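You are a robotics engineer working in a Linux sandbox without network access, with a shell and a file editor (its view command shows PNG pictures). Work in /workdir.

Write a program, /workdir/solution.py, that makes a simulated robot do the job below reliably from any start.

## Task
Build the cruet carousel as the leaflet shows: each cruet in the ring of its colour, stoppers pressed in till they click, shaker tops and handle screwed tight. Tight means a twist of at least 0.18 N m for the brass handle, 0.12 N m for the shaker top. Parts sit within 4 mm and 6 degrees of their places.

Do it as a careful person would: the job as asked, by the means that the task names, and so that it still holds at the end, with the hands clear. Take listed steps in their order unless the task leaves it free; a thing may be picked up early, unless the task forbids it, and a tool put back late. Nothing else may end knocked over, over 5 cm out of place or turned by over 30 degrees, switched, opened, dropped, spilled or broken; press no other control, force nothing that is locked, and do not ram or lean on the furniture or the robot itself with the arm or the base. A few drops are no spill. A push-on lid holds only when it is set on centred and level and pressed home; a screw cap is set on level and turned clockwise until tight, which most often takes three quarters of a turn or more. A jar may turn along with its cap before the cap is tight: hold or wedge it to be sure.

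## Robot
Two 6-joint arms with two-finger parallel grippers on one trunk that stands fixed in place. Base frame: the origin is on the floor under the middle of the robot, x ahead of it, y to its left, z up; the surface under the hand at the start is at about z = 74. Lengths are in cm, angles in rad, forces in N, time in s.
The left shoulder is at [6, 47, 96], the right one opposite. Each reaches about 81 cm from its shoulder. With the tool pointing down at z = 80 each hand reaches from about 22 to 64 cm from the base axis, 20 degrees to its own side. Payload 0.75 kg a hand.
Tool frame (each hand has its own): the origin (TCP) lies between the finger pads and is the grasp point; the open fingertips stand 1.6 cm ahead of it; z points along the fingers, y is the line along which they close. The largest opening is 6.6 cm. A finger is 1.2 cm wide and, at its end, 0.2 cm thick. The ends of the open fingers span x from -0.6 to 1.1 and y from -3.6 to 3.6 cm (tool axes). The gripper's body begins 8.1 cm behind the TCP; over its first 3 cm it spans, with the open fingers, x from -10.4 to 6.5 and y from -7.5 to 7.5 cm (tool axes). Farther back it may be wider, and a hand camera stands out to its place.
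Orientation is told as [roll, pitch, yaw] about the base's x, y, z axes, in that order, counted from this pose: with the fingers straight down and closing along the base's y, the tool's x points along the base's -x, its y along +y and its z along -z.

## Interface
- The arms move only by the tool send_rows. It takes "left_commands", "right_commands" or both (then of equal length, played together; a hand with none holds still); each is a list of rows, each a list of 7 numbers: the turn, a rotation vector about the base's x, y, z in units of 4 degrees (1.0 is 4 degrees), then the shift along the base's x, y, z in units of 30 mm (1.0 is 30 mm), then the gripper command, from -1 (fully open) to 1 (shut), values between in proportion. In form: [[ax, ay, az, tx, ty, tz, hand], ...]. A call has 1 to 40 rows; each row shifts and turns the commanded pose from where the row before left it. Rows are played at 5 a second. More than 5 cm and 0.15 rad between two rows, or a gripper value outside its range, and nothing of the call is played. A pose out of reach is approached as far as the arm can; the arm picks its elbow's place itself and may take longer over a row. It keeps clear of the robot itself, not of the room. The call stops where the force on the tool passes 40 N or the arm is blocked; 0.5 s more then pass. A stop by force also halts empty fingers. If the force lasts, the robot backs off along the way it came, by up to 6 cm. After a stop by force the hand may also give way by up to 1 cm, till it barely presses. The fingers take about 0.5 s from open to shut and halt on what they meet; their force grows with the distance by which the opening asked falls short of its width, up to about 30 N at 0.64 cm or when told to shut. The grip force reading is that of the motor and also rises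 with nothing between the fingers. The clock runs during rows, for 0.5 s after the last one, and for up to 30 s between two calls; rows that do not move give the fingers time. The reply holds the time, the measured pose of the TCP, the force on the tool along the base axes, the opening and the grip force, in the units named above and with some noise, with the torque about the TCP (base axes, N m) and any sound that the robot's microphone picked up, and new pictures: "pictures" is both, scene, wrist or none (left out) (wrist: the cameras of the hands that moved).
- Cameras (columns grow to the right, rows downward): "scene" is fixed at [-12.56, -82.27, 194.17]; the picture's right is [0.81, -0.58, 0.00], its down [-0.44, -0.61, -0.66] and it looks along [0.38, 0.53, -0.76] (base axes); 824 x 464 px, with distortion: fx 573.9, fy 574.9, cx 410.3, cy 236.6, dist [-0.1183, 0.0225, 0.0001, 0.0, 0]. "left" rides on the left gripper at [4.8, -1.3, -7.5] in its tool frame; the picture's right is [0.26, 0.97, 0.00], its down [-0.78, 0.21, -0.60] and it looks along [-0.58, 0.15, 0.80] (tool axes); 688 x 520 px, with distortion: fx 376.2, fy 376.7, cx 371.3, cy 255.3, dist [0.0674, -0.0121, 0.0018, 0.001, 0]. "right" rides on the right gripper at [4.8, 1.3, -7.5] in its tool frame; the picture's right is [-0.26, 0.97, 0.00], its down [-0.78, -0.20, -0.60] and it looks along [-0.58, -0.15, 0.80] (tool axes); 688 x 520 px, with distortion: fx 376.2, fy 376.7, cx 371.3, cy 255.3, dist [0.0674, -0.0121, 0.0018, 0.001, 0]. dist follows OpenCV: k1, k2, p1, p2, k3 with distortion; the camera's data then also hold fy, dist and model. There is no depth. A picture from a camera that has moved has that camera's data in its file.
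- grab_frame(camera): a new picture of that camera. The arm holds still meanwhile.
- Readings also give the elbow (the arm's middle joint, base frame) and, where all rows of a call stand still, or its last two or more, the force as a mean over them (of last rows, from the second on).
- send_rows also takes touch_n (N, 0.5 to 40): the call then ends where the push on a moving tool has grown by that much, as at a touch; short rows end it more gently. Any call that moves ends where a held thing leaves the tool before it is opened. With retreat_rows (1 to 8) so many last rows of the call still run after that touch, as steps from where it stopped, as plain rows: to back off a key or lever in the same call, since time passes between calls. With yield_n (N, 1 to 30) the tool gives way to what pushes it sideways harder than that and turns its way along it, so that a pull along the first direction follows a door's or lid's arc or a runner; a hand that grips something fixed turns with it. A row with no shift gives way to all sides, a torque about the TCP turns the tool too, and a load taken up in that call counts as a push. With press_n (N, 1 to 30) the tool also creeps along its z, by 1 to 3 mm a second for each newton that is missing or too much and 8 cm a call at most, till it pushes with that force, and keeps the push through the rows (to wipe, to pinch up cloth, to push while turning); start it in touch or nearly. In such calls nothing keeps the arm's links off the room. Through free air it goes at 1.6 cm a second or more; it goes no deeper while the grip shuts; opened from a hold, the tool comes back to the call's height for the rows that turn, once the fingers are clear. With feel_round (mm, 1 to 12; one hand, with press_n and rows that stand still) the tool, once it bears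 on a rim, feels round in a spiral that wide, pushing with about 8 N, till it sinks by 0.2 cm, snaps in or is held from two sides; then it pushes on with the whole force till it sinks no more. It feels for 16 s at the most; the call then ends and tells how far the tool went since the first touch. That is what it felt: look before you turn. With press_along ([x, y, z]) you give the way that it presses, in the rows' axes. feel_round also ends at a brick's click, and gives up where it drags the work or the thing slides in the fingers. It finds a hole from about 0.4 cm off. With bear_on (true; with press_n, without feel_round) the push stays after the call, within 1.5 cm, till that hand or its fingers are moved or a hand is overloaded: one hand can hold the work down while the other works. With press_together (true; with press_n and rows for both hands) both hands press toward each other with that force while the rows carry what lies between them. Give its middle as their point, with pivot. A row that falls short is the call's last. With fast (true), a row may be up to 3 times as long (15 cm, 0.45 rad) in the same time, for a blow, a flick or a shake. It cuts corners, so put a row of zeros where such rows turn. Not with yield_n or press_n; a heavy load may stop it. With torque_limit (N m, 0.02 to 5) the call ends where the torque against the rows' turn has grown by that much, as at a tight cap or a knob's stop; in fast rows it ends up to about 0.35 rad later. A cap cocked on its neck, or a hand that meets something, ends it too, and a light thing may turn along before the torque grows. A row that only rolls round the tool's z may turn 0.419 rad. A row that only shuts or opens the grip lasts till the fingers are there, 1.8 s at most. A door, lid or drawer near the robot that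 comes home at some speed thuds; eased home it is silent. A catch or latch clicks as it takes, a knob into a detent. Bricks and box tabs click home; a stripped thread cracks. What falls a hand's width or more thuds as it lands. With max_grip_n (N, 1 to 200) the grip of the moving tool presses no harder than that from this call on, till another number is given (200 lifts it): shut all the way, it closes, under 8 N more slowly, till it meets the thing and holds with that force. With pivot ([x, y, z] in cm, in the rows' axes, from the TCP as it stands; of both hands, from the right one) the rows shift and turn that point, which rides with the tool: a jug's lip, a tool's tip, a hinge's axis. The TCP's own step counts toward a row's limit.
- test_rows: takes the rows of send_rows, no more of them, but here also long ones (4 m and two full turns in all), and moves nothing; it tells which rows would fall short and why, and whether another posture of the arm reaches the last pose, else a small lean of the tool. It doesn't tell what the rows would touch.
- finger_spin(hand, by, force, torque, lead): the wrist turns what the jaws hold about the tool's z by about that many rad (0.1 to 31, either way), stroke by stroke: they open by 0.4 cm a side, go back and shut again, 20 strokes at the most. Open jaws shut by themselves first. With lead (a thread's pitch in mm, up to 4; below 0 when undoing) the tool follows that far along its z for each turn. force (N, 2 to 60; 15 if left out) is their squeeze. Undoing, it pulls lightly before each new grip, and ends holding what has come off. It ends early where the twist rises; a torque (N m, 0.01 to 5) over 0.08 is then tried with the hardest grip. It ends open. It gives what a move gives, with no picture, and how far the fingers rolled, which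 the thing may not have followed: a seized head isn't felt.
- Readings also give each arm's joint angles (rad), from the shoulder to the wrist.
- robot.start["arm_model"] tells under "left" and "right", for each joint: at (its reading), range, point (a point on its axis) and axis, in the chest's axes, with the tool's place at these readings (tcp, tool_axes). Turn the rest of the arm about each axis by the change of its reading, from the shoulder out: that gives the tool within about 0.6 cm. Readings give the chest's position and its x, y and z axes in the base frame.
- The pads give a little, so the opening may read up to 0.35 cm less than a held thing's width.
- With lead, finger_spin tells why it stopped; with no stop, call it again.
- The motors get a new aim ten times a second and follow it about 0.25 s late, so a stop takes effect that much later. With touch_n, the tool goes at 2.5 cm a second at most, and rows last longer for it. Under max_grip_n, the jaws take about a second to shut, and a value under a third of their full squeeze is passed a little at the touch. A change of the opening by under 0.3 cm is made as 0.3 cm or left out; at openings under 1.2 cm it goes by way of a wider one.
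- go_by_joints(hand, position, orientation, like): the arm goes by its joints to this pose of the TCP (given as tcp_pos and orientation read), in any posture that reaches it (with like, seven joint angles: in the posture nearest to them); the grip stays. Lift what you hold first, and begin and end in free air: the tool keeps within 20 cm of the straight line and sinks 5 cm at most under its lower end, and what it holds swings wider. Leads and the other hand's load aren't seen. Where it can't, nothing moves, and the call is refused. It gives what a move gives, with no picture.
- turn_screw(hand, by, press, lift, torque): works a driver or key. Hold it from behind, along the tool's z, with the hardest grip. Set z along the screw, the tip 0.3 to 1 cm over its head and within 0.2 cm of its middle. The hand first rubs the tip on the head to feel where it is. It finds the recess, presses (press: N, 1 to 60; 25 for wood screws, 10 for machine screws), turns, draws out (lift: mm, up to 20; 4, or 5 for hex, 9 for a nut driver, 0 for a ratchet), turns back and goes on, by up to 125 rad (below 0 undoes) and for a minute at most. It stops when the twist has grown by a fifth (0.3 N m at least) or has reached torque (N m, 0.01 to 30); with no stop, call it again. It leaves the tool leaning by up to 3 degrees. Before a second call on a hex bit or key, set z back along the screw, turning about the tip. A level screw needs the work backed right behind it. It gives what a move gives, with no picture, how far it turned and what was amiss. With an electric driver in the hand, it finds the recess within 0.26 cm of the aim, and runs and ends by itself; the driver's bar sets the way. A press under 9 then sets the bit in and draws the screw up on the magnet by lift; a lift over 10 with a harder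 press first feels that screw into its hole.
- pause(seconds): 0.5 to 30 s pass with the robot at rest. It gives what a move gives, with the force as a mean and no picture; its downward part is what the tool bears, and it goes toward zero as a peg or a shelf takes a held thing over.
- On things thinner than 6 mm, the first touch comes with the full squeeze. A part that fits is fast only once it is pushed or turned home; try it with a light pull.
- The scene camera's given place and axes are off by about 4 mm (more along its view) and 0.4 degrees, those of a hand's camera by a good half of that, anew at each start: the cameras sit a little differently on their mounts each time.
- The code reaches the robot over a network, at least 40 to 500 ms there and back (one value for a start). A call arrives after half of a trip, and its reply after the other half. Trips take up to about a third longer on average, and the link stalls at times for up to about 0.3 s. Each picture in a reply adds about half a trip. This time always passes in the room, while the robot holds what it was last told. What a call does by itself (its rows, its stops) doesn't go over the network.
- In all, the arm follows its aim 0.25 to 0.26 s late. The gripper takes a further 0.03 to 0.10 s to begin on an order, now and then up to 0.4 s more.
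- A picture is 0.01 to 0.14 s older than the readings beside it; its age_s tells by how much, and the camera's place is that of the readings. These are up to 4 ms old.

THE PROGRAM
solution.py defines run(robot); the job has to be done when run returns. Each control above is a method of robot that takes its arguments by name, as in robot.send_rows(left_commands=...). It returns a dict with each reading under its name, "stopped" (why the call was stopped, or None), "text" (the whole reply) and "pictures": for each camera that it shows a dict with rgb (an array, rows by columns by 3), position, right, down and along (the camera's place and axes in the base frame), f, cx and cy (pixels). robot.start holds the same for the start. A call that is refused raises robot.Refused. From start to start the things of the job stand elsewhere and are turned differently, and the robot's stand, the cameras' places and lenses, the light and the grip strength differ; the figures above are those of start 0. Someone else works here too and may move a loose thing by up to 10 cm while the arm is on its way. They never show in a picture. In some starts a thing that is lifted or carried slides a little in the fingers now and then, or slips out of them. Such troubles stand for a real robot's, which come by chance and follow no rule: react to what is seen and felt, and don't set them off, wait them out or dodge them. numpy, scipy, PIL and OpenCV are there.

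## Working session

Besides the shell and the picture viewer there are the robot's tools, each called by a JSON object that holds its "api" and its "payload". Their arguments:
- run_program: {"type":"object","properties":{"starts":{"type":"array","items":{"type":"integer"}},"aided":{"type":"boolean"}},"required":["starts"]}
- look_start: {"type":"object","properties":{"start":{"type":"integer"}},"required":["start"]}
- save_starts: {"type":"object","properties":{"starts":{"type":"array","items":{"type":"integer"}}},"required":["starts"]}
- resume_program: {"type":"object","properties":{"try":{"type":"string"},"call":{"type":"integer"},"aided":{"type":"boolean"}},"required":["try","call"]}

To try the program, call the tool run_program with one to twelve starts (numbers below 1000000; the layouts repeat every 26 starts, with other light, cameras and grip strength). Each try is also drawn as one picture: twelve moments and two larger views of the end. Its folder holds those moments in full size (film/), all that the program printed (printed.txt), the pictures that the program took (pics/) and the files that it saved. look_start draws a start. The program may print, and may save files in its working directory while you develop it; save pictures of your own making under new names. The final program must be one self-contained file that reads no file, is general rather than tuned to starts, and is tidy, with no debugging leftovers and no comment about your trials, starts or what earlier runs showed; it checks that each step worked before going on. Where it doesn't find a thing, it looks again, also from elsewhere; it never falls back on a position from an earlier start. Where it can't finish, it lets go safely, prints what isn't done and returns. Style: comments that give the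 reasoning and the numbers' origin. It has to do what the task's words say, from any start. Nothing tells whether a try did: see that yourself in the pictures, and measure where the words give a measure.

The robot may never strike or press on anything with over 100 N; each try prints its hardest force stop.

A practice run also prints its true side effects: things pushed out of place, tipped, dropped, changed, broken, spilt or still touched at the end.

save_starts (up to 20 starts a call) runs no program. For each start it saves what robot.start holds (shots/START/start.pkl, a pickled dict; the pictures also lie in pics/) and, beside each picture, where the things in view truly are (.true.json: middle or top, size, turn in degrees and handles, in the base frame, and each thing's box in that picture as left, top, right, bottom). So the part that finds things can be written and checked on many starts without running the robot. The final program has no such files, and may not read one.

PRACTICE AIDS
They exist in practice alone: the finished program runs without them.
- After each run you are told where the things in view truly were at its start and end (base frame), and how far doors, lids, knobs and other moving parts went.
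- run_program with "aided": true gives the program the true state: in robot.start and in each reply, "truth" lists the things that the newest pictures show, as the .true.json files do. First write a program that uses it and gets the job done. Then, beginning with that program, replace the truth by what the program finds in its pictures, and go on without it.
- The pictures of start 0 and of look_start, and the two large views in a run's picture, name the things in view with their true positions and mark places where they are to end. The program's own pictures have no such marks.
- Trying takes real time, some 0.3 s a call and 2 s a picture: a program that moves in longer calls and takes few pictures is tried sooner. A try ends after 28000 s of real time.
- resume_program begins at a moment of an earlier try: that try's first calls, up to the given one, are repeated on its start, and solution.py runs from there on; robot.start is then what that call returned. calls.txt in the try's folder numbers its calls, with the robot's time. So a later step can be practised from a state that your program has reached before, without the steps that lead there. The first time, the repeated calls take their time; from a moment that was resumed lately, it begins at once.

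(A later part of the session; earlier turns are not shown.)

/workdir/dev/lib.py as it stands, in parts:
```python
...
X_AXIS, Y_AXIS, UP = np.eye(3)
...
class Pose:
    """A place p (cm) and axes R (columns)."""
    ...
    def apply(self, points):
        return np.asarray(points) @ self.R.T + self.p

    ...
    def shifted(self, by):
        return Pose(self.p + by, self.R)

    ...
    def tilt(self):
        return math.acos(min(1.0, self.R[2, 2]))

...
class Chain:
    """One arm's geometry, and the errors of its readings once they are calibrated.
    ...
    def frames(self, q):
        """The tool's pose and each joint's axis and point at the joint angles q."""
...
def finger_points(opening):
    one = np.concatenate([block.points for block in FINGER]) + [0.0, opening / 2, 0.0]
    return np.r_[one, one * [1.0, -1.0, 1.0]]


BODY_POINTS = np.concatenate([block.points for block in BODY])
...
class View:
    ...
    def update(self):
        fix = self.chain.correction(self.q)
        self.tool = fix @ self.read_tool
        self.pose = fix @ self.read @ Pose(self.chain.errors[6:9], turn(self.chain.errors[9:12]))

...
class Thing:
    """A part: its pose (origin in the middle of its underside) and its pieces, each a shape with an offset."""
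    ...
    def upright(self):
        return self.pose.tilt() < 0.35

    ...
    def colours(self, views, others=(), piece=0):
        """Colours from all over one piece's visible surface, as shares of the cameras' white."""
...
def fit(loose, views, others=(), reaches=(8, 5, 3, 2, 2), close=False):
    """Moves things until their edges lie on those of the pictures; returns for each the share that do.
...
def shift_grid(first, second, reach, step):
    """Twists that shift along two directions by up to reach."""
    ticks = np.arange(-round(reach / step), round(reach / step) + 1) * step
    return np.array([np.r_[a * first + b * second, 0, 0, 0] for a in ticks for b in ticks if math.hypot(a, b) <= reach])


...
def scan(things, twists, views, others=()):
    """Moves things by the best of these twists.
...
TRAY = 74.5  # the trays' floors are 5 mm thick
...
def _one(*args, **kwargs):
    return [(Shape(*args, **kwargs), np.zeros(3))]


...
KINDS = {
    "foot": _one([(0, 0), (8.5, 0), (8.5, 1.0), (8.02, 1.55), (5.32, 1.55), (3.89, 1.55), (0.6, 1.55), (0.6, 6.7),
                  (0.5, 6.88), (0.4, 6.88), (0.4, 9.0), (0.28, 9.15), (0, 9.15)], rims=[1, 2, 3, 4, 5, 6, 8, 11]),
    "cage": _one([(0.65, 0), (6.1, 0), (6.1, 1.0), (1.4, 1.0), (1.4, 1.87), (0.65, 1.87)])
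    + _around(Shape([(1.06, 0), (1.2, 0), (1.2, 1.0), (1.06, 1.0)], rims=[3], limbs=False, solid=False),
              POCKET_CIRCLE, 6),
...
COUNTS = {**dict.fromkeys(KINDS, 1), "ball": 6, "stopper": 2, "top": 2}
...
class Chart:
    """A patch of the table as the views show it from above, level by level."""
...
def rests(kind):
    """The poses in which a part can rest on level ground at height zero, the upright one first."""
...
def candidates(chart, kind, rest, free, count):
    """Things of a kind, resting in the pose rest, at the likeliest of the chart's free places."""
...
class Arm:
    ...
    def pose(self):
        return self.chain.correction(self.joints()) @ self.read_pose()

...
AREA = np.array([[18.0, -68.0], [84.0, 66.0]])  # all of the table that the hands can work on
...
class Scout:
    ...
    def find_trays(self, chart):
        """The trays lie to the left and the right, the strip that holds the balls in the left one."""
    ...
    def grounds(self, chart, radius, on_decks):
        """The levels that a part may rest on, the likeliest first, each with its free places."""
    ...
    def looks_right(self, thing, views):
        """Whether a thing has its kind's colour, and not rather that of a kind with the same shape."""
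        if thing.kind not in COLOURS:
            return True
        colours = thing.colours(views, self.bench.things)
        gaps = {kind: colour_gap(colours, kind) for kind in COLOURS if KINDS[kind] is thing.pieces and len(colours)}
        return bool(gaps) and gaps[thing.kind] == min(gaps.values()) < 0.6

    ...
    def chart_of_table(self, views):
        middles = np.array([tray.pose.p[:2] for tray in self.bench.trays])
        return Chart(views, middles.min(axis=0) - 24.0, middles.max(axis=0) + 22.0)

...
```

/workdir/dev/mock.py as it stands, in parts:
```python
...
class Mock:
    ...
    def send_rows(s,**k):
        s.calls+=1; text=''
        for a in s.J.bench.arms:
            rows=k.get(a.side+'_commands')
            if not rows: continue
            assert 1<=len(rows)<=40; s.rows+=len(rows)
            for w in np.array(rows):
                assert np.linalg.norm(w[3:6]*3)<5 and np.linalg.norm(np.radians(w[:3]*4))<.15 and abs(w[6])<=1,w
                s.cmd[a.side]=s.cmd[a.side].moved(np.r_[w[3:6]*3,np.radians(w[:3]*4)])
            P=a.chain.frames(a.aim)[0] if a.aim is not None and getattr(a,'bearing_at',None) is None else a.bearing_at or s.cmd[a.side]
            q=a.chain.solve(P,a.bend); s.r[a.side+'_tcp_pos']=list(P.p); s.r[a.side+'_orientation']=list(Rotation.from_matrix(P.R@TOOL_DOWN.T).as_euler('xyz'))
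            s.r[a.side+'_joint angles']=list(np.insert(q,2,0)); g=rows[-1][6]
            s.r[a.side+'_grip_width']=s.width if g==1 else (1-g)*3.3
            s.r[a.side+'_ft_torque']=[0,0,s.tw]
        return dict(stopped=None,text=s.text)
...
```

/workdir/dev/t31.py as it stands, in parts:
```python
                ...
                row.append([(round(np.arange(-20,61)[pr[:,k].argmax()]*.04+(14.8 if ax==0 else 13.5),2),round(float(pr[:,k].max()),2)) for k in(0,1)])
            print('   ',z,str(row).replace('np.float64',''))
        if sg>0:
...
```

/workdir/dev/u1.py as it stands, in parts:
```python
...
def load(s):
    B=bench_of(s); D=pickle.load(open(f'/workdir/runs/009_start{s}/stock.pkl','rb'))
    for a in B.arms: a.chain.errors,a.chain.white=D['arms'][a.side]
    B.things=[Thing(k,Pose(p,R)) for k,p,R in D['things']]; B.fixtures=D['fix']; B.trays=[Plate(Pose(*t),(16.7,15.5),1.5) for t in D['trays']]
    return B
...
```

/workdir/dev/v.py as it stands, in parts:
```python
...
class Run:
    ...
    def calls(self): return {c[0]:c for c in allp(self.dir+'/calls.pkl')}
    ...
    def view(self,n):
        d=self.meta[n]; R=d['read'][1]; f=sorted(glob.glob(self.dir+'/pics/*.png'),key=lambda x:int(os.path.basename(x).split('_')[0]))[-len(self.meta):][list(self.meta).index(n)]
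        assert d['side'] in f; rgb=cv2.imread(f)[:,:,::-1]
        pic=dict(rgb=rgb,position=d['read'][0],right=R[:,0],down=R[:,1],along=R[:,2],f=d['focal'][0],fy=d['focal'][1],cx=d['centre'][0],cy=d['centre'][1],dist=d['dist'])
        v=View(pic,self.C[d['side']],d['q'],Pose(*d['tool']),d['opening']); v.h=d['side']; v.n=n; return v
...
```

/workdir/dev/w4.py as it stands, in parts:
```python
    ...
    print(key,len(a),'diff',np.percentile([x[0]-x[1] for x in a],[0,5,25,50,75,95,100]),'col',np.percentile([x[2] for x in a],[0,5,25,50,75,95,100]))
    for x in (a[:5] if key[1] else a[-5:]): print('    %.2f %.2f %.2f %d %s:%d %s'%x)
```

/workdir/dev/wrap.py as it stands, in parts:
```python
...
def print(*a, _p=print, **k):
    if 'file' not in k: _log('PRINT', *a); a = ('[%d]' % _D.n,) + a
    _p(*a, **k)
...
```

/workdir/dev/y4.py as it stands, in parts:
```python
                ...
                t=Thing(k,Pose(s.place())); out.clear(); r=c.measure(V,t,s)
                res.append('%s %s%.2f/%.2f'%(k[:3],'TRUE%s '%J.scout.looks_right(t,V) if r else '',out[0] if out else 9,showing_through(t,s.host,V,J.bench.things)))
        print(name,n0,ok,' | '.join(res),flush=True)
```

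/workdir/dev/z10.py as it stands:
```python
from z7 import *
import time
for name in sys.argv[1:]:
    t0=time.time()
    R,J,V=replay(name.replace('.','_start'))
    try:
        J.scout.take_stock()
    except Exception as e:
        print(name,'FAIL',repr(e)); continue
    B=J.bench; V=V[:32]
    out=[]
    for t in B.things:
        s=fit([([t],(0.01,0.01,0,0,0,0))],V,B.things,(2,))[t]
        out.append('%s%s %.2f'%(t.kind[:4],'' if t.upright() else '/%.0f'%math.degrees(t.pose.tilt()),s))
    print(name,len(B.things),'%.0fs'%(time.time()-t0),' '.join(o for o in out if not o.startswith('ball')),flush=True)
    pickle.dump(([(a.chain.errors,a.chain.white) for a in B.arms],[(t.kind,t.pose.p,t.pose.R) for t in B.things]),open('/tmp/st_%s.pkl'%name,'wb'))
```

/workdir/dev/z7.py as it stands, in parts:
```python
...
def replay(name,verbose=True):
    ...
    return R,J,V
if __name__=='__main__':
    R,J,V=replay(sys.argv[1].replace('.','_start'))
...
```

```bash
cd /workdir/dev; W=200 ./lg 033.93 575 612 | grep -v " fit " | head -50; python - <<'E'
from v import *
R=Run('033_start93'); C=R.calls()
for n in range(583,606):
    if n in C and C[n][1]!='grab_frame':
        r=C[n][3]; print(n,C[n][1],list(C[n][2].keys()), r.get('left_tcp_pos'),r.get('right_tcp_pos'), r.get('left_elbow'), r.get('right_elbow'))
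        for l in r['text'].splitlines():
            if 'out of reach' in l: print('    ',l[:400])
ch=R.C['left']; print(ch.points, ch.tool.p)
E
```

```text
 578 1131.8 >spot v salt 1
 578 1131.8 <spot [] cpu 14
 578 1131.8 >spot v soy 1
 578 1131.8 <spot [] cpu 13
 578 1131.8 >spin -2.89 0.50
 578 1131.8 >spin_stroke -2.89 [platter[37.15 -0.71 77.55] pepper[35.72 -7.36 78.58]]
 578 1131.8 <spin_stroke stroke(2.20 r pepper -2.20 [36.03 -7.18 82.18]/0.00) 
 578 1131.8 >hover_over R pepper[35.72 -7.36 78.58] [32] 5.60
 579 1164.2 .watch L[20.61 -4.01 98.91]/0.29
 582 1167.1 <hover_over [-0. 0.01 -0.05] 
 583 1170.8 .push R miss [ 1.5 -0.8 5.4] F [1. 1.5 2.1] z 82.73
 584 1172.4 .push R miss [ 1.1 -1.1 -0.7] F [-1. -3.9 1.5] z 82.23
 585 1174.0 .shut w 3.86 grip 32.7
 586 1181.8 .bear R miss [-0.7 -0.8 -0.4] F [ -6.9 -10.4 9.9] n 32 f 6 w 3.86 tw -0.009
 591 1186.5 >spin_stroke -0.71 [platter[37.26 -0.78 77.46] pepper[32.65 4.22 78.47]]
 591 1186.5 <spin_stroke stroke(0.71 l pepper -0.71 [33. 4.22 82.07]/0.00) 
 591 1186.5 >hover_over L pepper[32.65 4.22 78.47] [11] 5.60
 592 1189.0 PRINT Looking again, since the right hand fell short of its goal.
 592 1189.0 == STEP 18 check cpu 350 MB 315 min 35.9
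 597 1194.2 PRINT Looking again, since the left hand fell short of its goal.
 597 1194.2 == STEP 19 check cpu 350 MB 315 min 36.0
 602 1199.6 PRINT Looking again, since the left hand fell short of its goal.
 602 1199.6 == STEP 20 check cpu 350 MB 315 min 36.1
 607 1204.8 PRINT Looking again, since the left hand fell short of its goal.
 607 1204.8 == STEP 21 check cpu 350 MB 315 min 36.2
 612 1209.8 PRINT Looking again, since the left hand fell short of its goal.
 612 1209.8 == STEP 22 check cpu 350 MB 315 min 36.2
583 send_rows ['right_commands', 'touch_n'] [20.76, -4.53, 99.76] [36.19, -6.85, 83.47] [9.42, 26.81, 118.69] [19.9, -28.91, 116.3]
584 send_rows ['right_commands'] [20.76, -4.54, 99.77] [36.15, -6.87, 82.36] [9.42, 26.81, 118.69] [20.2, -28.52, 115.79]
585 send_rows ['right_commands', 'max_grip_n'] [20.76, -4.55, 99.77] [36.02, -6.81, 82.33] [9.42, 26.81, 118.69] [20.09, -28.51, 115.82]
586 send_rows ['right_commands'] [20.74, -4.6, 99.76] [32.49, 4.41, 82.46] [9.42, 26.81, 118.69] [19.31, -21.39, 106.19]
587 send_rows ['right_commands'] [20.74, -4.61, 99.76] [32.55, 4.37, 82.66] [9.42, 26.81, 118.69] [19.48, -21.1, 105.01]
588 send_rows ['right_commands'] [20.73, -4.61, 99.75] [32.55, 4.44, 82.51] [9.42, 26.81, 118.69] [19.48, -21.1, 105.01]
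589 send_rows ['right_commands'] [20.73, -4.62, 99.75] [32.63, 4.21, 87.09] [9.42, 26.81, 118.69] [19.12, -21.91, 107.7]
592 send_rows ['right_commands'] [20.73, -4.62, 99.74] [32.57, 4.06, 87.79] [9.42, 26.81, 118.69] [19.0, -22.09, 108.09]
     right hand out of reach, approached as far as the arm can: row 1 (row 1: the arm would meet the other arm; short by 1.1 cm and 0.017 rad)
593 send_rows ['left_commands'] [20.74, -4.54, 99.85] [32.6, 4.07, 87.83] [9.4, 26.67, 118.7] [19.0, -22.09, 108.09]
594 send_rows ['left_commands'] [20.74, -4.55, 99.86] [32.61, 4.08, 87.88] [9.4, 26.67, 118.7] [19.0, -22.09, 108.2]
595 send_rows ['right_commands'] [20.75, -4.56, 99.88] [32.61, 4.09, 87.98] [9.4, 26.67, 118.7] [19.0, -22.09, 108.2]
596 send_rows ['right_commands'] [20.75, -4.56, 99.89] [32.72, 4.25, 88.55] [9.4, 26.67, 118.7] [18.89, -22.3, 108.6]
597 send_rows ['left_commands'] [22.83, -3.27, 99.63] [32.72, 4.25, 88.57] [10.28, 27.3, 119.0] [18.89, -22.3, 108.6]
     left hand out of reach, approached as far as the arm can: row 2 (row 2: the arm would meet the other arm; short by 1.8 cm and 0.017 rad)
598 send_rows ['left_commands'] [22.83, -3.25, 99.65] [32.71, 4.24, 88.6] [10.28, 27.3, 119.0] [18.91, -22.3, 108.7]
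599 send_rows ['left_commands'] [22.82, -3.25, 99.66] [32.69, 4.24, 88.61] [10.28, 27.3, 119.0] [18.91, -22.3, 108.7]
600 send_rows ['right_commands'] [22.82, -3.24, 99.68] [32.63, 4.16, 87.9] [10.28, 27.3, 119.0] [18.9, -22.39, 108.78]
601 send_rows ['right_commands'] [22.81, -3.21, 99.68] [32.64, 4.16, 87.94] [10.2, 27.29, 119.01] [18.9, -22.39, 108.78]
602 send_rows ['left_commands'] [22.81, -3.2, 99.69] [32.66, 4.15, 87.98] [10.2, 27.4, 119.11] [18.9, -22.39, 108.78]
     left hand out of reach, approached as far as the arm can: row 1 (row 1: the arm would meet the other arm; short by 1.5 cm and 0.0 rad)
603 send_rows ['left_commands'] [22.8, -3.2, 99.71] [32.66, 4.16, 88.03] [10.2, 27.4, 119.11] [18.9, -22.39, 108.78]
604 send_rows ['left_commands'] [22.8, -3.19, 99.72] [32.66, 4.17, 88.06] [10.2, 27.4, 119.11] [18.88, -22.41, 108.89]
605 send_rows ['right_commands'] [22.8, -3.2, 99.74] [32.66, 4.18, 88.1] [10.2, 27.4, 119.11] [18.88, -22.41, 108.89]
[[  6.    47.01  91.18]
 [  6.    47.01  95.99]
 [ 11.95  47.02 125.99]
 [ 11.96  47.   145.99]
 [ 11.96  47.01 156.  ]
 [ 11.97  47.01 166.47]] [ 11.95  47.01 175.97]
```

```bash
cd /workdir/dev; cat > z11.py <<'E'
from v import *
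HAND=np.r_[BODY_POINTS,finger_points(5.0)]
def parts(ch,q):
    tool,_,P=ch.frames(q)
    return tool.apply(HAND), np.concatenate([np.linspace(P[2],P[4],16),np.linspace(P[1],P[2],16)])
for name in sys.argv[1:]:
    R=Run(name.replace('.','_start')); C=R.calls(); out=[]; last={}
    for n,c in C.items():
        r=c[3]
        if 'left_joint angles' not in r or c[1]=='grab_frame': continue
        (hl,ll),(hr,lr)=[parts(R.C[s],np.array(r[s+'_joint angles'])[Chain.JOINTS]) for s in('left','right')]
        if np.linalg.norm(hl.mean(0)-hr.mean(0))>45: continue
        tl,tr=cKDTree(hl),cKDTree(hr)
        hh=tl.query(hr)[0].min(); hk=min(tl.query(lr)[0].min(),tr.query(ll)[0].min()); kk=cKDTree(ll).query(lr)[0].min()
        lvl=min(r['left_joint angles'][5],r['right_joint angles'][5])<0
        out.append((n,hh,hk,kk,r['left_tcp_pos'][1]-r['right_tcp_pos'][1],lvl,'other arm' in r['text']))
    o=np.array(out); f=o[o[:,5]==0]
    print(name,'hand-hand %.1f@%d hand-link %.1f@%d link-link %.1f@%d cross %.1f@%d'%tuple(x for k in(1,2,3,4) for x in(f[:,k].min(),f[f[:,k].argmin(),0])),'n(link<10)',(f[:,2]<10).sum(),'n(cross<3)',(f[:,4]<3).sum(),[tuple(x[:5].round(1)) for x in o if x[6]][:4],flush=True)
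E
OMP_NUM_THREADS=1 python z11.py 033.93 027.3 033.95 033.78 033.80 033.82 033.96 033.98 033.99 033.101 033.103 032.55 032.57 032.59 032.60 032.61 032.62 032.63 032.64 032.66 032.71 2>&1 | sed 's/np.float64//g'; cat /tmp/z10a.txt /tmp/z10b.txt | cut -c1-220
```

```text
033.93 hand-hand 1.9@620 hand-link 2.9@597 link-link 15.2@597 cross -9.1@588 n(link<10) 58 n(cross<3) 161 [((592.0), (4.4), (4.2), (16.9), (-8.7)), ((597.0), (2.1), (2.9), (15.2), (-7.5)), ((602.0), (2.1), (3.3), (15.5), (-7.4)), ((607.0), (2.1), (3.3), (15.5), (-7.4))]
027.3 hand-hand 0.2@710 hand-link 4.6@703 link-link 18.5@811 cross -5.0@698 n(link<10) 33 n(cross<3) 85 [((703.0), (4.4), (4.6), (19.0), (-3.0)), ((709.0), (4.4), (4.8), (18.9), (-2.7)), ((808.0), (4.2), (4.7), (18.6), (-2.7)), ((814.0), (4.4), (5.1), (18.6), (-2.7))]
033.95 hand-hand 3.1@1163 hand-link 8.0@1163 link-link 22.4@1163 cross 4.5@672 n(link<10) 1 n(cross<3) 0 []
033.78 hand-hand 4.7@815 hand-link 10.0@655 link-link 24.4@655 cross 4.1@792 n(link<10) 1 n(cross<3) 0 []
033.80 hand-hand 4.6@778 hand-link 10.5@889 link-link 24.5@889 cross -5.0@671 n(link<10) 0 n(cross<3) 5 []
033.82 hand-hand 3.3@676 hand-link 8.3@677 link-link 22.9@677 cross -5.3@725 n(link<10) 22 n(cross<3) 138 []
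033.96 hand-hand 3.2@98 hand-link 9.0@221 link-link 23.2@69 cross -4.1@776 n(link<10) 15 n(cross<3) 8 []
033.98 hand-hand 6.0@168 hand-link 8.4@713 link-link 22.6@714 cross -5.4@711 n(link<10) 4 n(cross<3) 4 []
033.99 hand-hand 2.9@632 hand-link 7.8@84 link-link 21.4@635 cross -4.7@695 n(link<10) 17 n(cross<3) 13 []
033.101 hand-hand 2.7@562 hand-link 7.8@562 link-link 22.4@562 cross -4.8@740 n(link<10) 1 n(cross<3) 4 []
033.103 hand-hand 1.7@551 hand-link 7.1@551 link-link 21.4@551 cross -7.3@866 n(link<10) 33 n(cross<3) 135 []
032.55 hand-hand 4.2@875 hand-link 8.1@194 link-link 21.9@188 cross 0.5@197 n(link<10) 15 n(cross<3) 51 []
032.57 hand-hand 3.4@526 hand-link 8.1@1038 link-link 22.0@1038 cross -0.5@215 n(link<10) 88 n(cross<3) 24 []
032.59 hand-hand 4.1@190 hand-link 9.1@184 link-link 23.1@181 cross 2.5@184 n(link<10) 6 n(cross<3) 7 []
032.60 hand-hand 0.6@739 hand-link 3.3@739 link-link 17.8@739 cross 2.2@901 n(link<10) 69 n(cross<3) 8 []
032.61 hand-hand 2.1@493 hand-link 5.1@166 link-link 18.7@163 cross -4.0@1052 n(link<10) 147 n(cross<3) 63 []
032.62 hand-hand 4.1@729 hand-link 9.0@729 link-link 22.7@653 cross -2.0@759 n(link<10) 19 n(cross<3) 4 []
032.63 hand-hand 5.0@175 hand-link 10.7@718 link-link 25.2@718 cross -1.9@844 n(link<10) 0 n(cross<3) 4 []
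032.64 hand-hand 2.9@577 hand-link 8.3@577 link-link 22.7@577 cross -4.0@734 n(link<10) 5 n(cross<3) 4 []
032.66 hand-hand 4.8@211 hand-link 8.6@164 link-link 22.2@220 cross -3.5@822 n(link<10) 28 n(cross<3) 111 []
032.71 hand-hand 2.6@180 hand-link 8.7@529 link-link 23.3@529 cross -3.5@915 n(link<10) 47 n(cross<3) 12 []
033.93 20 63s foot 0.55 cage 0.52 plat 0.58 chil 0.50 salt 0.58 pepp 0.45 vine 0.47 hand 0.62 lid 0.48 top 0.55 top 0.52 coll 0.63 stop 0.50 stop/90 0.37
033.78 21 25s foot 0.59 cage 0.68 plat 0.52 chil 0.63 salt 0.63 pepp 0.51 soy 0.50 vine 0.57 hand 0.49 lid 0.65 top 0.65 top 0.61 coll 0.51 stop 0.62 stop 0.62
033.80 21 39s foot 0.59 cage 0.66 plat 0.51 chil 0.59 salt 0.60 pepp 0.52 soy 0.51 vine 0.53 hand 0.52 lid 0.55 top 0.66 top 0.67 coll 0.59 stop 0.66 stop 0.65
033.82 21 40s foot 0.61 cage 0.68 plat 0.62 chil 0.63 salt 0.62 pepp 0.53 soy 0.54 vine 0.63 hand 0.64 lid 0.63 top 0.70 top 0.64 coll 0.64 stop 0.69 stop 0.62
033.96 20 60s foot 0.58 cage 0.53 plat 0.56 chil 0.52 salt 0.56 pepp 0.45 soy 0.40 vine 0.49 hand 0.56 lid 0.51 top 0.66 top 0.58 coll 0.57 stop 0.48
033.95 21 45s foot 0.61 cage 0.73 plat 0.57 chil 0.62 salt 0.61 pepp 0.51 soy 0.53 vine 0.57 hand 0.48 lid 0.59 top 0.61 top 0.61 coll 0.62 stop 0.60 stop/90 0.37
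033.98 21 62s foot 0.54 cage 0.60 plat 0.52 chil 0.59 salt 0.52 pepp 0.46 soy 0.43 vine 0.46 hand 0.58 lid 0.46 top 0.51 top 0.50 coll 0.59 stop 0.42 stop/90 0.34
033.99 21 41s foot 0.61 cage 0.63 plat 0.57 chil 0.60 salt 0.61 pepp 0.51 soy 0.46 vine 0.56 hand 0.58 lid 0.58 top 0.63 top 0.59 coll 0.65 stop 0.68 stop 0.55
033.101 21 62s foot 0.59 cage 0.53 plat 0.50 chil 0.55 salt 0.56 pepp 0.48 soy 0.50 vine 0.53 hand 0.50 lid 0.47 top 0.63 top 0.58 coll 0.59 stop 0.57 stop/90 0.39
```

```bash
cd /workdir/dev; for a in "032.60 730 741" "032.61 158 168" "032.61 486 494" "033.103 544 552" "033.99 625 636"; do echo "--- $a"; W=150 ./lg $a | grep -v " fit \|spin_stroke\|screw_stroke" | head -14; done
```

```text
--- 032.60 730 741
 731 1323.0 .look True hold [-1.36 0.04 0.71] tilt 90.0 w 1.99
 732 1325.2 .approach R miss [-0.8 1.4 -0.8] F [ 1.3 -0.2 1.1] z 76.91
 733 1326.7 .push R miss [-1.8 -0.4 0.5] F [-4.1 -2.6 3.6] z 76.11
 736 1330.5 == STEP 27 mount a stopper cpu 102 MB 302 min 37.1
 736 1330.5 >set_up stopper[ 46.29 -24.57 75.6 ]/90deg
 736 1330.5 >pick stopper[ 46.29 -24.57 75.6 ]/90deg plan(2.07 r 0.79)
 740 1342.7 .push R miss [ 0. -3.3 1.2] F [-2.6 -2.8 2.2] z 80.00
 741 1344.7 .push R miss [-1.6 -0.8 -1.1] F [-4.1 -4.5 3. ] z 77.00
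--- 032.61 158 168
 159 306.7 .measure ball True off [-0.1 0.1 0. ] tilt 0.0
 159 306.7 == STEP 7 mount a ball cpu 40 MB 269 min 7.5
 159 306.7 >spin 1.99 0.50
 159 306.7 >hover_over R cage[47.53 -3.63 75.55] [29] 4.40
 162 322.5 .watch L[27.91 -2.31 89.37]/0.55
 165 326.7 <hover_over [-0.11 -0.15 0.17] 
 166 331.1 .push R miss [-0.2 -0.5 4.8] F [1.7 1.3 2.7] z 79.28
 167 333.0 .push R miss [-1.1 -1.4 -1.6] F [-2.6 -3.3 2.6] z 78.78
 168 334.2 .shut w 2.72 grip 30.8
--- 032.61 486 494
 486 943.7 .push R miss [ -1.3 -0.2 -11.6] F [13.5 12.2 0. ] z 91.43
 487 945.2 .push R miss [-0.7 0.6 0.5] F [ 9.3 8.9 -1.4] z 88.43
 488 946.7 .push R miss [-1.1 -1.1 -2.4] F [-1.9 -1.6 -0.1] z 87.93
 489 947.9 .shut w 2.50 grip 31.4
 490 951.3 .bear R miss [-1.6 -0.7 0.1] F [-1.6 -3. -2.4] n 9 f 2 w 2.50 tw -0.127
 490 951.3 .turn turned 26.04 surplus 0.00 loose True
 493 955.5 >hover_over R handle[47.17 -4.4 82.01] [30] 3.50
 493 955.5 .watch L[45.48 10.04 94.76]/0.54
--- 033.103 544 552
 544 998.1 .push R miss [-1.5 0.5 7.7] F [1.6 2.2 2. ] z 83.24
 545 1000.1 .push R miss [-1.5 0.9 -1.4] F [-7.7 -8.8 -0.5] z 82.74
 546 1001.6 .shut w 3.85 grip 28.2
 548 1012.0 .bear R miss [-0.3 -2.5 0.7] F [-3.4 -8.3 8.3] n 42 f 6 w 3.85 tw 0.033
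--- 033.99 625 636
 625 1124.0 .push L miss [-1.6 -1.4 5.2] F [ 0.9 -2.2 3.2] z 82.78
 626 1125.7 .push L miss [-1.6 1. -1.6] F [-7.7 8.3 0.2] z 82.28
 627 1127.2 .shut w 3.84 grip 33.3
 629 1136.8 .bear L miss [2.6 4.8 0.2] F [-3.1 5.9 6.7] n 38 f 6 w 3.84 tw 0.036
 634 1141.4 >mount stopper[ 33.68 -18.01 74.5 ] seat[31.26 -1. 85.35] plan(2.39 r 0.00)
 634 1141.4 >pick stopper[ 33.68 -18.01 74.5 ] plan(2.39 r 0.00)
```

```bash
cd /workdir/dev; cat /tmp/z10a.txt /tmp/z10b.txt | cut -c1-220; cat > z12.py <<'E'
from z7 import *
import lib
old=KINDS['handle']
new=lib._one([(0.45, 0), (1.26, 0), (1.26, 1.59), (0.55, 2.09), (0.55, 4.3), (1.27, 4.61), (1.27, 5.81),(0.78, 6.33), (0, 6.33),(0,1.8),(0.45,1.8)],rims=range(8))
def both(kind,p,V,others):
    out=[]
    for rest in (rests(kind)[0],rests(kind)[-1]):
        t=Thing(kind,Pose([p[0],p[1],TRAY])@rest)
        scan([t],shift_grid(X_AXIS,Y_AXIS,0.4,0.08),V,others)
        out.append(fit([([t],(0.2,0.2,0,0,0,0))],V,others,(4,2,2))[t])
    return '%.2f/%.2f'%tuple(out)
for name in sys.argv[1:]:
    R=Run(name.replace('.','_start'))
    E,T=pickle.load(open('/tmp/st_%s.pkl'%name,'rb'))
    for c,(e,w) in zip((R.C['left'],R.C['right']),E): c.errors,c.white=e,w
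    V=[R.view(n) for n in list(R.meta)[:32]]
    T=[Thing(k,Pose(p,Rr)) for k,p,Rr in T]
    line=[]
    for t in T:
        if t.kind in('handle','top','chilli','stopper','soy','salt') and t.upright():
            O=[o for o in T if o is not t]
            line.append(t.kind+' '+both(t.kind,t.pose.p,V,O))
            if t.kind=='handle':
                KINDS['handle']=new; line.append('bore '+both(t.kind,t.pose.p,V,O)); KINDS['handle']=old
    print(name,'  '.join(line),flush=True)
E
OMP_NUM_THREADS=1 python z12.py 033.93 033.95 033.78 033.80 033.101 033.98
```

```text
033.93 20 63s foot 0.55 cage 0.52 plat 0.58 chil 0.50 salt 0.58 pepp 0.45 vine 0.47 hand 0.62 lid 0.48 top 0.55 top 0.52 coll 0.63 stop 0.50 stop/90 0.37
033.78 21 25s foot 0.59 cage 0.68 plat 0.52 chil 0.63 salt 0.63 pepp 0.51 soy 0.50 vine 0.57 hand 0.49 lid 0.65 top 0.65 top 0.61 coll 0.51 stop 0.62 stop 0.62
033.80 21 39s foot 0.59 cage 0.66 plat 0.51 chil 0.59 salt 0.60 pepp 0.52 soy 0.51 vine 0.53 hand 0.52 lid 0.55 top 0.66 top 0.67 coll 0.59 stop 0.66 stop 0.65
033.82 21 40s foot 0.61 cage 0.68 plat 0.62 chil 0.63 salt 0.62 pepp 0.53 soy 0.54 vine 0.63 hand 0.64 lid 0.63 top 0.70 top 0.64 coll 0.64 stop 0.69 stop 0.62
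033.96 20 60s foot 0.58 cage 0.53 plat 0.56 chil 0.52 salt 0.56 pepp 0.45 soy 0.40 vine 0.49 hand 0.56 lid 0.51 top 0.66 top 0.58 coll 0.57 stop 0.48
032.55 21 58s foot 0.58 cage 0.59 plat 0.59 chil 0.56 salt 0.59 pepp 0.48 soy 0.43 vine 0.59 hand 0.64 lid 0.57 top 0.63 top 0.58 coll 0.62 stop 0.59 stop/90 0.40
032.57 21 27s foot 0.54 cage 0.70 plat 0.51 chil 0.64 salt 0.60 pepp 0.54 soy 0.50 vine 0.57 hand 0.50 lid 0.50 top 0.55 top 0.57 coll 0.54 stop 0.57 stop 0.58
033.95 21 45s foot 0.61 cage 0.73 plat 0.57 chil 0.62 salt 0.61 pepp 0.51 soy 0.53 vine 0.57 hand 0.48 lid 0.59 top 0.61 top 0.61 coll 0.62 stop 0.60 stop/90 0.37
033.98 21 62s foot 0.54 cage 0.60 plat 0.52 chil 0.59 salt 0.52 pepp 0.46 soy 0.43 vine 0.46 hand 0.58 lid 0.46 top 0.51 top 0.50 coll 0.59 stop 0.42 stop/90 0.34
033.99 21 41s foot 0.61 cage 0.63 plat 0.57 chil 0.60 salt 0.61 pepp 0.51 soy 0.46 vine 0.56 hand 0.58 lid 0.58 top 0.63 top 0.59 coll 0.65 stop 0.68 stop 0.55
033.101 21 62s foot 0.59 cage 0.53 plat 0.50 chil 0.55 salt 0.56 pepp 0.48 soy 0.50 vine 0.53 hand 0.50 lid 0.47 top 0.63 top 0.58 coll 0.59 stop 0.57 stop/90 0.39
033.103 21 73s foot 0.59 cage 0.60 plat 0.62 chil 0.58 salt 0.62 pepp 0.48 soy 0.47 vine 0.47 hand 0.66 lid 0.49 top 0.64 top 0.57 coll 0.65 stop 0.64 stop/90 0.35
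033.93 chilli 0.50/0.30  salt 0.58/0.22  handle 0.62/0.29  bore 0.62/0.28  top 0.56/0.36  top 0.53/0.39  stopper 0.51/0.22
033.95 chilli 0.62/0.37  salt 0.61/0.30  soy 0.54/0.22  handle 0.59/0.33  bore 0.59/0.30  top 0.62/0.43  top 0.61/0.41  stopper 0.61/0.20
033.78 chilli 0.63/0.35  salt 0.63/0.22  soy 0.50/0.22  handle 0.48/0.31  bore 0.48/0.28  top 0.67/0.48  top 0.63/0.44  stopper 0.64/0.37  stopper 0.63/0.33
033.80 chilli 0.58/0.24  salt 0.60/0.29  soy 0.51/0.20  handle 0.53/0.31  bore 0.53/0.28  top 0.68/0.37  top 0.68/0.48  stopper 0.66/0.18  stopper 0.65/0.20
033.101 chilli 0.55/0.34  salt 0.57/0.19  soy 0.50/0.14  handle 0.51/0.33  bore 0.51/0.30  top 0.65/0.43  top 0.61/0.43  stopper 0.59/0.21
033.98 chilli 0.59/0.31  salt 0.53/0.21  soy 0.41/0.18  handle 0.57/0.37  bore 0.57/0.33  top 0.59/0.39  top 0.58/0.40  stopper 0.49/0.21
```

```bash
cd /workdir/dev; cat > z13.py <<'E'
from z7 import *
import lib,time
def setup(name):
    R,J,V=replay(name.replace('.','_start'))
    E,T=pickle.load(open('/tmp/st_%s.pkl'%name,'rb'))
    for a,(e,w) in zip(J.bench.arms,E): a.chain.errors,a.chain.white=e,w
    V=V[:32]
    for v in V: v.update()
    J.scout.find_trays(Chart(V[:24],*AREA,0.2))
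    T=[Thing(k,Pose(p,Rr)) for k,p,Rr in T]
    return J,V,T
if __name__=='__main__':
    name,kind=sys.argv[1:3]
    J,V,T=setup(name)
    order=["foot","cage","platter","chilli", "salt", "pepper", "soy", "vinegar", "handle", "lid", "top", "collar", "stopper", "ball"]
    J.bench.things=[t for t in T if order.index(t.kind)<order.index(kind)]
    ch=J.scout.chart_of_table(V); radius=KINDS[kind][0][0].radius
    for rest in rests(kind):
        for level,free in J.scout.grounds(ch,radius,False)[:1]:
            for t in candidates(ch,kind,rest.shifted(UP*level),free,COUNTS[kind]+3):
                p=t.pose; re=(4,2,2) if t.upright() else (8,5,3,2,2)
                s=fit([([t],(0.2,0.2,0,0,0,0.2))],V,J.bench.things,re)[t]; a=t.pose.p; ok=J.scout.looks_right(t,V)
                t.pose=p; t0=time.time(); scan([t],shift_grid(X_AXIS,Y_AXIS,0.6,0.1),V,J.bench.things); t1=time.time()
                s2=fit([([t],(0.2,0.2,0,0,0,0.2))],V,J.bench.things,re)[t]
                print('%3.0f'%math.degrees(p.tilt()),p.p,a,'%.2f'%s,ok,'| scan',t.pose.p,'%.2f'%s2,J.scout.looks_right(t,V),'%.2f %.2f'%(t1-t0,time.time()-t1), np.median(t.colours(V,J.bench.things),axis=0))
E
export OMP_NUM_THREADS=1; python z13.py 033.93 soy; python z13.py 033.95 handle
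```

```text
  0 [ 62.1 -28.   74.5] [ 62.14 -28.    74.5 ] 0.46 False | scan [ 62.14 -28.    74.5 ] 0.46 False 0.05 0.17 [0.38 0.18 0.17]
  0 [ 60.4 -21.1  74.5] [ 60.47 -21.05  74.5 ] 0.39 True | scan [ 60.47 -21.05  74.5 ] 0.39 True 0.06 0.21 [0.13 0.13 0.13]
  0 [35.8 16.1 74.5] [35.77 16.11 74.5 ] 0.18 False | scan [35.77 16.11 74.5 ] 0.18 False 0.01 0.05 [0.63 0.53 0.38]
  0 [35.9 23.5 74.5] [35.89 23.51 74.5 ] 0.10 False | scan [35.79 23.61 74.5 ] 0.12 False 0.02 0.10 [0.81 0.66 0.43]
 90 [35.7  40.71 76.5 ] [35.69 40.68 76.5 ] 0.14 False | scan [35.53 40.58 76.5 ] 0.17 True 0.02 0.13 [0.6  0.48 0.38]
 90 [35.7  39.51 76.5 ] [35.69 39.54 76.5 ] 0.14 False | scan [35.54 39.68 76.5 ] 0.14 False 0.02 0.12 [0.69 0.57 0.39]
 90 [35.7  36.61 76.5 ] [35.71 36.62 76.5 ] 0.13 False | scan [35.54 36.52 76.5 ] 0.14 False 0.03 0.14 [0.69 0.56 0.4 ]
 90 [35.7  30.61 76.5 ] [35.73 30.67 76.5 ] 0.13 False | scan [35.59 30.82 76.5 ] 0.11 False 0.03 0.17 [0.84 0.69 0.45]
180 [35.3  38.7  82.12] [35.31 38.69 82.12] 0.18 False | scan [35.31 38.69 82.12] 0.18 False 0.01 0.04 [0.68 0.66 0.63]
180 [ 36.7  -38.8   82.12] [ 36.64 -38.84  82.12] 0.10 True | scan [ 36.64 -38.84  82.12] 0.10 True 0.01 0.05 [0.41 0.41 0.41]
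180 [63.1  31.2  82.12] [63.16 31.24 82.12] 0.11 False | scan [63.16 31.24 82.12] 0.11 False 0.02 0.13 [0.6  0.34 0.32]
180 [44.3  29.3  82.12] [44.26 29.29 82.12] 0.10 True | scan [44.82 29.26 82.12] 0.12 True 0.02 0.14 [0.34 0.31 0.27]
  0 [51.5 42.  74.5] [51.48 42.04 74.5 ] 0.59 True | scan [51.48 42.04 74.5 ] 0.59 True 0.04 0.14 [0.34 0.22 0.03]
  0 [31.5 42.7 74.5] [31.51 42.67 74.5 ] 0.28 False | scan [31.51 42.67 74.5 ] 0.28 False 0.02 0.06 [0.67 0.66 0.54]
  0 [31.5 28.8 74.5] [31.46 28.81 74.5 ] 0.21 False | scan [31.46 28.81 74.5 ] 0.21 False 0.02 0.09 [0.65 0.59 0.48]
  0 [38.8 43.4 74.5] [38.82 43.44 74.5 ] 0.13 False | scan [38.94 43.59 74.5 ] 0.14 False 0.02 0.07 [0.57 0.45 0.25]
 90 [31.5  34.36 75.76] [31.48 34.39 75.76] 0.21 False | scan [31.48 34.39 75.76] 0.21 False 0.01 0.11 [0.54 0.47 0.43]
 90 [32.   43.46 75.76] [32.13 43.48 75.76] 0.17 False | scan [32.16 43.46 75.76] 0.16 False 0.01 0.07 [0.73 0.62 0.46]
 90 [32.   29.86 75.76] [32.05 29.87 75.76] 0.17 False | scan [32.07 29.99 75.76] 0.17 False 0.01 0.10 [0.66 0.55 0.45]
 90 [32.   32.94 75.76] [32.07 32.92 75.76] 0.15 False | scan [32.07 32.92 75.76] 0.15 False 0.01 0.09 [0.68 0.59 0.46]
180 [ 31.1  -36.6   80.83] [ 31.09 -36.61  80.83] 0.24 False | scan [ 31.2  -36.69  80.83] 0.24 False 0.03 0.12 [0.7  0.71 0.71]
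180 [38.4  43.5  80.83] [38.53 43.48 80.83] 0.13 False | scan [38.53 43.48 80.83] 0.13 False 0.02 0.13 [0.59 0.46 0.26]
180 [31.4  34.6  80.83] [31.41 34.56 80.83] 0.18 False | scan [31.41 34.56 80.83] 0.18 False 0.01 0.11 [0.66 0.63 0.52]
180 [51.1  41.8  80.83] [51.34 41.89 80.83] 0.27 True | scan [51.42 41.97 80.83] 0.36 True 0.02 0.10 [0.35 0.23 0.04]
```

```bash
cd /workdir/dev; export OMP_NUM_THREADS=1; pkill -f z10.py; (python z7.py 033.95 > /tmp/a.txt 2>&1 &); python z7.py 033.93 > /tmp/b.txt 2>&1; sleep 3; cut -c1-200 /tmp/a.txt; cut -c1-200 /tmp/b.txt
```

```text
calib share 0.95 473 []
   [-0.21 -0.44  0.5   2.33 -2.41 -2.34] [-0.01  0.   -0.12] [ 0.14 -0.17 -0.14] [ 0.09 -0.2   0.22] [ 0.08 -0.23]
   [ 0.24 -1.01  0.19 -2.66 -0.04  0.6 ] [-0.1   0.04 -0.1 ] [-0.18 -0.01  0.06] [-0.09  0.2  -0.22] [-0.24  0.23]
    foot [48.39  2.1  74.43] 0deg 0.50 True
    foot [48.68  1.89 74.08] 1deg 0.26 True
    foot [48.38  2.15 74.43] 0deg 0.58 True
    cage [ 53.68 -34.56  74.85] 1deg 0.76 True
    cage [ 54.04 -34.65  74.47] 1deg 0.32 True
    cage [ 53.67 -34.56  74.85] 1deg 0.77 True
    platter [49.13 27.1  74.86] 1deg 0.45 True
    platter [48.95 27.1  74.39] 0deg 0.33 True
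    platter [48.99 27.1  75.  ] 1deg 0.65 True
calib share 0.95 473 ['foot[48.11  2.12 74.  ]', 'cage[ 53.48 -34.68  74.5 ]', 'platter[48.78 27.14 74.5 ]']
   [-0.08 -0.4   0.44  2.33 -2.39 -2.23] [-0.06 -0.04 -0.09] [ 0.11 -0.15 -0.07] [0.09 0.02 0.12] [-0.07  0.29]
   [ 0.37 -0.93  0.14 -2.65 -0.09  0.5 ] [-0.11  0.01 -0.1 ] [-0.2  -0.01  0.1 ] [-0.09 -0.02 -0.06] [-0.38  0.75]
calib share 0.95 473 ['foot[48.11  2.11 74.  ]', 'cage[ 53.48 -34.68  74.5 ]', 'platter[48.78 27.14 74.5 ]']
   [-0.08 -0.39  0.44  2.33 -2.39 -2.22] [-0.06 -0.04 -0.09] [ 0.11 -0.15 -0.07] [0.09 0.02 0.12] [-0.07  0.29]
   [ 0.37 -0.93  0.14 -2.65 -0.09  0.5 ] [-0.11  0.01 -0.1 ] [-0.2  -0.01  0.1 ] [-0.09 -0.02 -0.06] [-0.38  0.75]
    chilli [ 49.33 -15.97  74.5 ] 0deg 0.54 True
    chilli [ 41.07 -15.82  74.5 ] 0deg 0.26 False
    chilli [ 49.31 -23.37  74.5 ] 0deg 0.34 True
    salt [ 49.27 -23.36  74.5 ] 0deg 0.53 True
    salt [ 41.02 -15.9   74.5 ] 0deg 0.44 False
    pepper [ 41.02 -15.9   74.5 ] 0deg 0.44 True
    soy [ 57.22 -23.44  74.5 ] 0deg 0.52 False
    soy [ 57.3  -16.01  74.5 ] 0deg 0.48 True
    vinegar [ 57.22 -23.44  74.5 ] 0deg 0.52 True
    handle [51.47 41.94 74.5 ] 0deg 0.58 True
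    handle [31.49 42.57 74.5 ] 0deg 0.27 False
    handle [31.42 28.69 74.5 ] 0deg 0.23 False
    lid [ 41.01 -23.29  74.5 ] 0deg 0.56 True
    lid [ 38.92 -29.3   74.5 ] 0deg 0.22 True
    lid [ 31.37 -36.78  74.5 ] 0deg 0.25 True
    top [ 39.01 -29.27  74.5 ] 0deg 0.54 True
    top [ 31.58 -36.59  74.5 ] 0deg 0.51 True
    collar [40.61 43.78 74.5 ] 0deg 0.61 True
    stopper [ 36.28 -16.04  74.5 ] 0deg 0.48 True
    stopper [31.83 42.49 74.5 ] 0deg 0.24 True
    stopper [31.74 29.03 74.5 ] 0deg 0.23 True
    stopper [31.73 33.73 74.5 ] 0deg 0.24 True
    stopper [31.65 38.34 74.5 ] 0deg 0.23 True
    stopper [ 65.66 -11.62  74.  ] 0deg 0.32 True
    stopper [65.94 -8.74 74.  ] 0deg 0.24 True
    stopper [ 26.79 -20.28  75.1 ] 90deg 0.38 True
    stopper [ 36.32 -16.03  77.08] 180deg 0.33 True
calib share 0.95 473 ['foot[48.17  2.18 74.  ]', 'cage[ 53.59 -34.69  74.5 ]', 'platter[48.81 27.23 74.5 ]']
   [-0.14 -0.43  0.39  2.33 -2.37 -2.24] [-0.04 -0.07 -0.1 ] [ 0.06 -0.17 -0.08] [0.11 0.08 0.19] [-0.07  0.44]
   [ 0.36 -0.53 -0.1  -2.62 -0.13  0.53] [-0.11 -0.01 -0.06] [-0.11  0.05  0.04] [-0.13 -0.09  0.17] [-0.33  0.65]
    foot [48.17  2.18 74.  ] 0deg 0.61 True
    cage [ 53.57 -34.68  74.5 ] 0deg 0.73 True
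    platter [48.8  27.23 74.5 ] 0deg 0.57 True
    chilli [ 49.41 -15.93  74.5 ] 0deg 0.62 True
    salt [ 49.35 -23.34  74.5 ] 0deg 0.61 True
    pepper [ 41.09 -15.86  74.5 ] 0deg 0.50 True
    soy [ 57.39 -15.98  74.5 ] 0deg 0.53 True
    vinegar [ 57.32 -23.42  74.5 ] 0deg 0.57 True
    handle [51.47 41.99 74.5 ] 0deg 0.37 True
    lid [ 41.04 -23.28  74.5 ] 0deg 0.47 True
    top [ 39.04 -29.27  74.5 ] 0deg 0.49 True
    top [ 31.6 -36.6  74.5] 0deg 0.57 True
    collar [40.63 43.87 74.5 ] 0deg 0.63 True
    stopper [ 36.31 -16.03  74.5 ] 0deg 0.52 True
    stopper [ 26.79 -20.26  75.1 ] 90deg 0.35 True
calib share 0.97 588 []
   [-1.06  0.66 -0.11  3.57  0.64 -0.44] [0.05 0.32 0.35] [ 0.06 -0.04 -0.07] [ 0.24  0.14 -0.16] [-0.15  0.05]
   [ 0.08  1.2  -0.25 -0.73 -0.03 -0.51] [-0.16  0.1  -0.15] [ 0.32 -0.22 -0.16] [-0.24 -0.14  0.16] [ 0.28 -0.05]
    foot [49.91 -1.33 73.54] 0deg 0.25 True
    foot [50.24 -1.22 73.35] 1deg 0.52 True
    cage [ 57.69 -38.99  74.14] 1deg 0.26 True
    cage [ 58.18 -39.12  73.71] 1deg 0.61 True
    platter [52.83 22.51 74.05] 1deg 0.37 True
    platter [53.1  22.56 73.78] 1deg 0.66 True
calib share 0.96 588 ['foot[50.45 -1.26 74.  ]', 'cage[ 58.47 -39.24  74.5 ]', 'platter[53.32 22.6  74.5 ]']
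   [-0.92  0.62 -0.09  3.58  0.6  -0.37] [0.07 0.32 0.33] [ 0.07 -0.09  0.  ] [ 0.23  0.3  -0.08] [-0.15 -0.69]
   [ 0.2   1.01 -0.19 -0.75 -0.01 -0.42] [-0.15  0.1  -0.15] [ 0.28 -0.21 -0.21] [-0.23 -0.3   0.14] [ 0.17 -0.78]
calib share 0.96 588 ['foot[50.45 -1.26 74.  ]', 'cage[ 58.47 -39.24  74.5 ]', 'platter[53.32 22.6  74.5 ]']
   [-0.92  0.62 -0.09  3.57  0.61 -0.37] [0.07 0.32 0.34] [ 0.07 -0.09 -0.  ] [ 0.23  0.3  -0.07] [-0.15 -0.69]
   [ 0.21  1.01 -0.19 -0.75 -0.01 -0.42] [-0.15  0.1  -0.15] [ 0.28 -0.21 -0.21] [-0.23 -0.3   0.14] [ 0.17 -0.78]
    chilli [ 54.19 -20.54  74.5 ] 0deg 0.46 True
    chilli [ 54.24 -27.93  74.5 ] 0deg 0.33 True
    chilli [ 46.   -20.49  74.5 ] 0deg 0.22 False
    salt [ 54.18 -27.94  74.5 ] 0deg 0.54 True
    salt [ 45.9 -20.5  74.5] 0deg 0.44 False
    pepper [ 45.9 -20.5  74.5] 0deg 0.44 True
    soy [ 62.11 -27.96  74.5 ] 0deg 0.43 False
    soy [ 60.44 -21.05  74.5 ] 0deg 0.34 True
    vinegar [ 62.11 -27.96  74.5 ] 0deg 0.43 True
    vinegar [ 60.44 -21.05  74.5 ] 0deg 0.34 False
    handle [61.75 36.99 74.5 ] 0deg 0.61 True
    lid [ 45.22 -26.92  74.5 ] 0deg 0.49 True
    top [ 38.48 -38.53  74.5 ] 0deg 0.52 True
    top [ 46.55 -37.32  74.5 ] 0deg 0.49 True
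    collar [51.21 37.42 74.5 ] 0deg 0.62 True
    stopper [ 48.18 -43.33  74.5 ] 0deg 0.48 True
    stopper [36.21 38.09 74.5 ] 0deg 0.25 True
    stopper [36.13 15.2  74.5 ] 0deg 0.24 True
    stopper [36.18 19.69 74.5 ] 0deg 0.23 True
    stopper [ 69.88 -17.31  74.  ] 0deg 0.26 True
    stopper [ 70.05 -14.4   74.  ] 0deg 0.22 True
    stopper [ 31.47 -24.44  75.1 ] 90deg 0.36 True
calib share 0.96 588 ['foot[50.45 -1.28 74.  ]', 'cage[ 58.49 -39.26  74.5 ]', 'platter[53.32 22.59 74.5 ]']
   [-0.91  0.65 -0.15  3.57  0.63 -0.38] [0.07 0.3  0.35] [ 0.06 -0.08 -0.01] [ 0.21  0.32 -0.05] [-0.18 -0.66]
   [ 0.22  0.99 -0.13 -0.73 -0.03 -0.39] [-0.17  0.12 -0.16] [ 0.3  -0.17 -0.22] [-0.21 -0.31  0.16] [ 0.13 -0.81]
    foot [50.45 -1.29 74.  ] 0deg 0.55 True
    cage [ 58.48 -39.25  74.5 ] 0deg 0.53 True
    platter [53.31 22.59 74.5 ] 0deg 0.58 True
    chilli [ 54.2  -20.56  74.5 ] 0deg 0.50 True
    salt [ 54.2  -27.97  74.5 ] 0deg 0.58 True
    pepper [ 45.9  -20.54  74.5 ] 0deg 0.45 True
    vinegar [ 62.14 -28.    74.5 ] 0deg 0.47 True
    handle [61.74 36.98 74.5 ] 0deg 0.61 True
    lid [ 45.23 -26.94  74.5 ] 0deg 0.45 True
    top [ 38.48 -38.55  74.5 ] 0deg 0.51 True
    top [ 46.56 -37.34  74.5 ] 0deg 0.50 True
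    collar [51.2  37.42 74.5 ] 0deg 0.63 True
    stopper [ 48.19 -43.35  74.5 ] 0deg 0.46 True
    stopper [ 31.47 -24.44  75.1 ] 90deg 0.37 True
```

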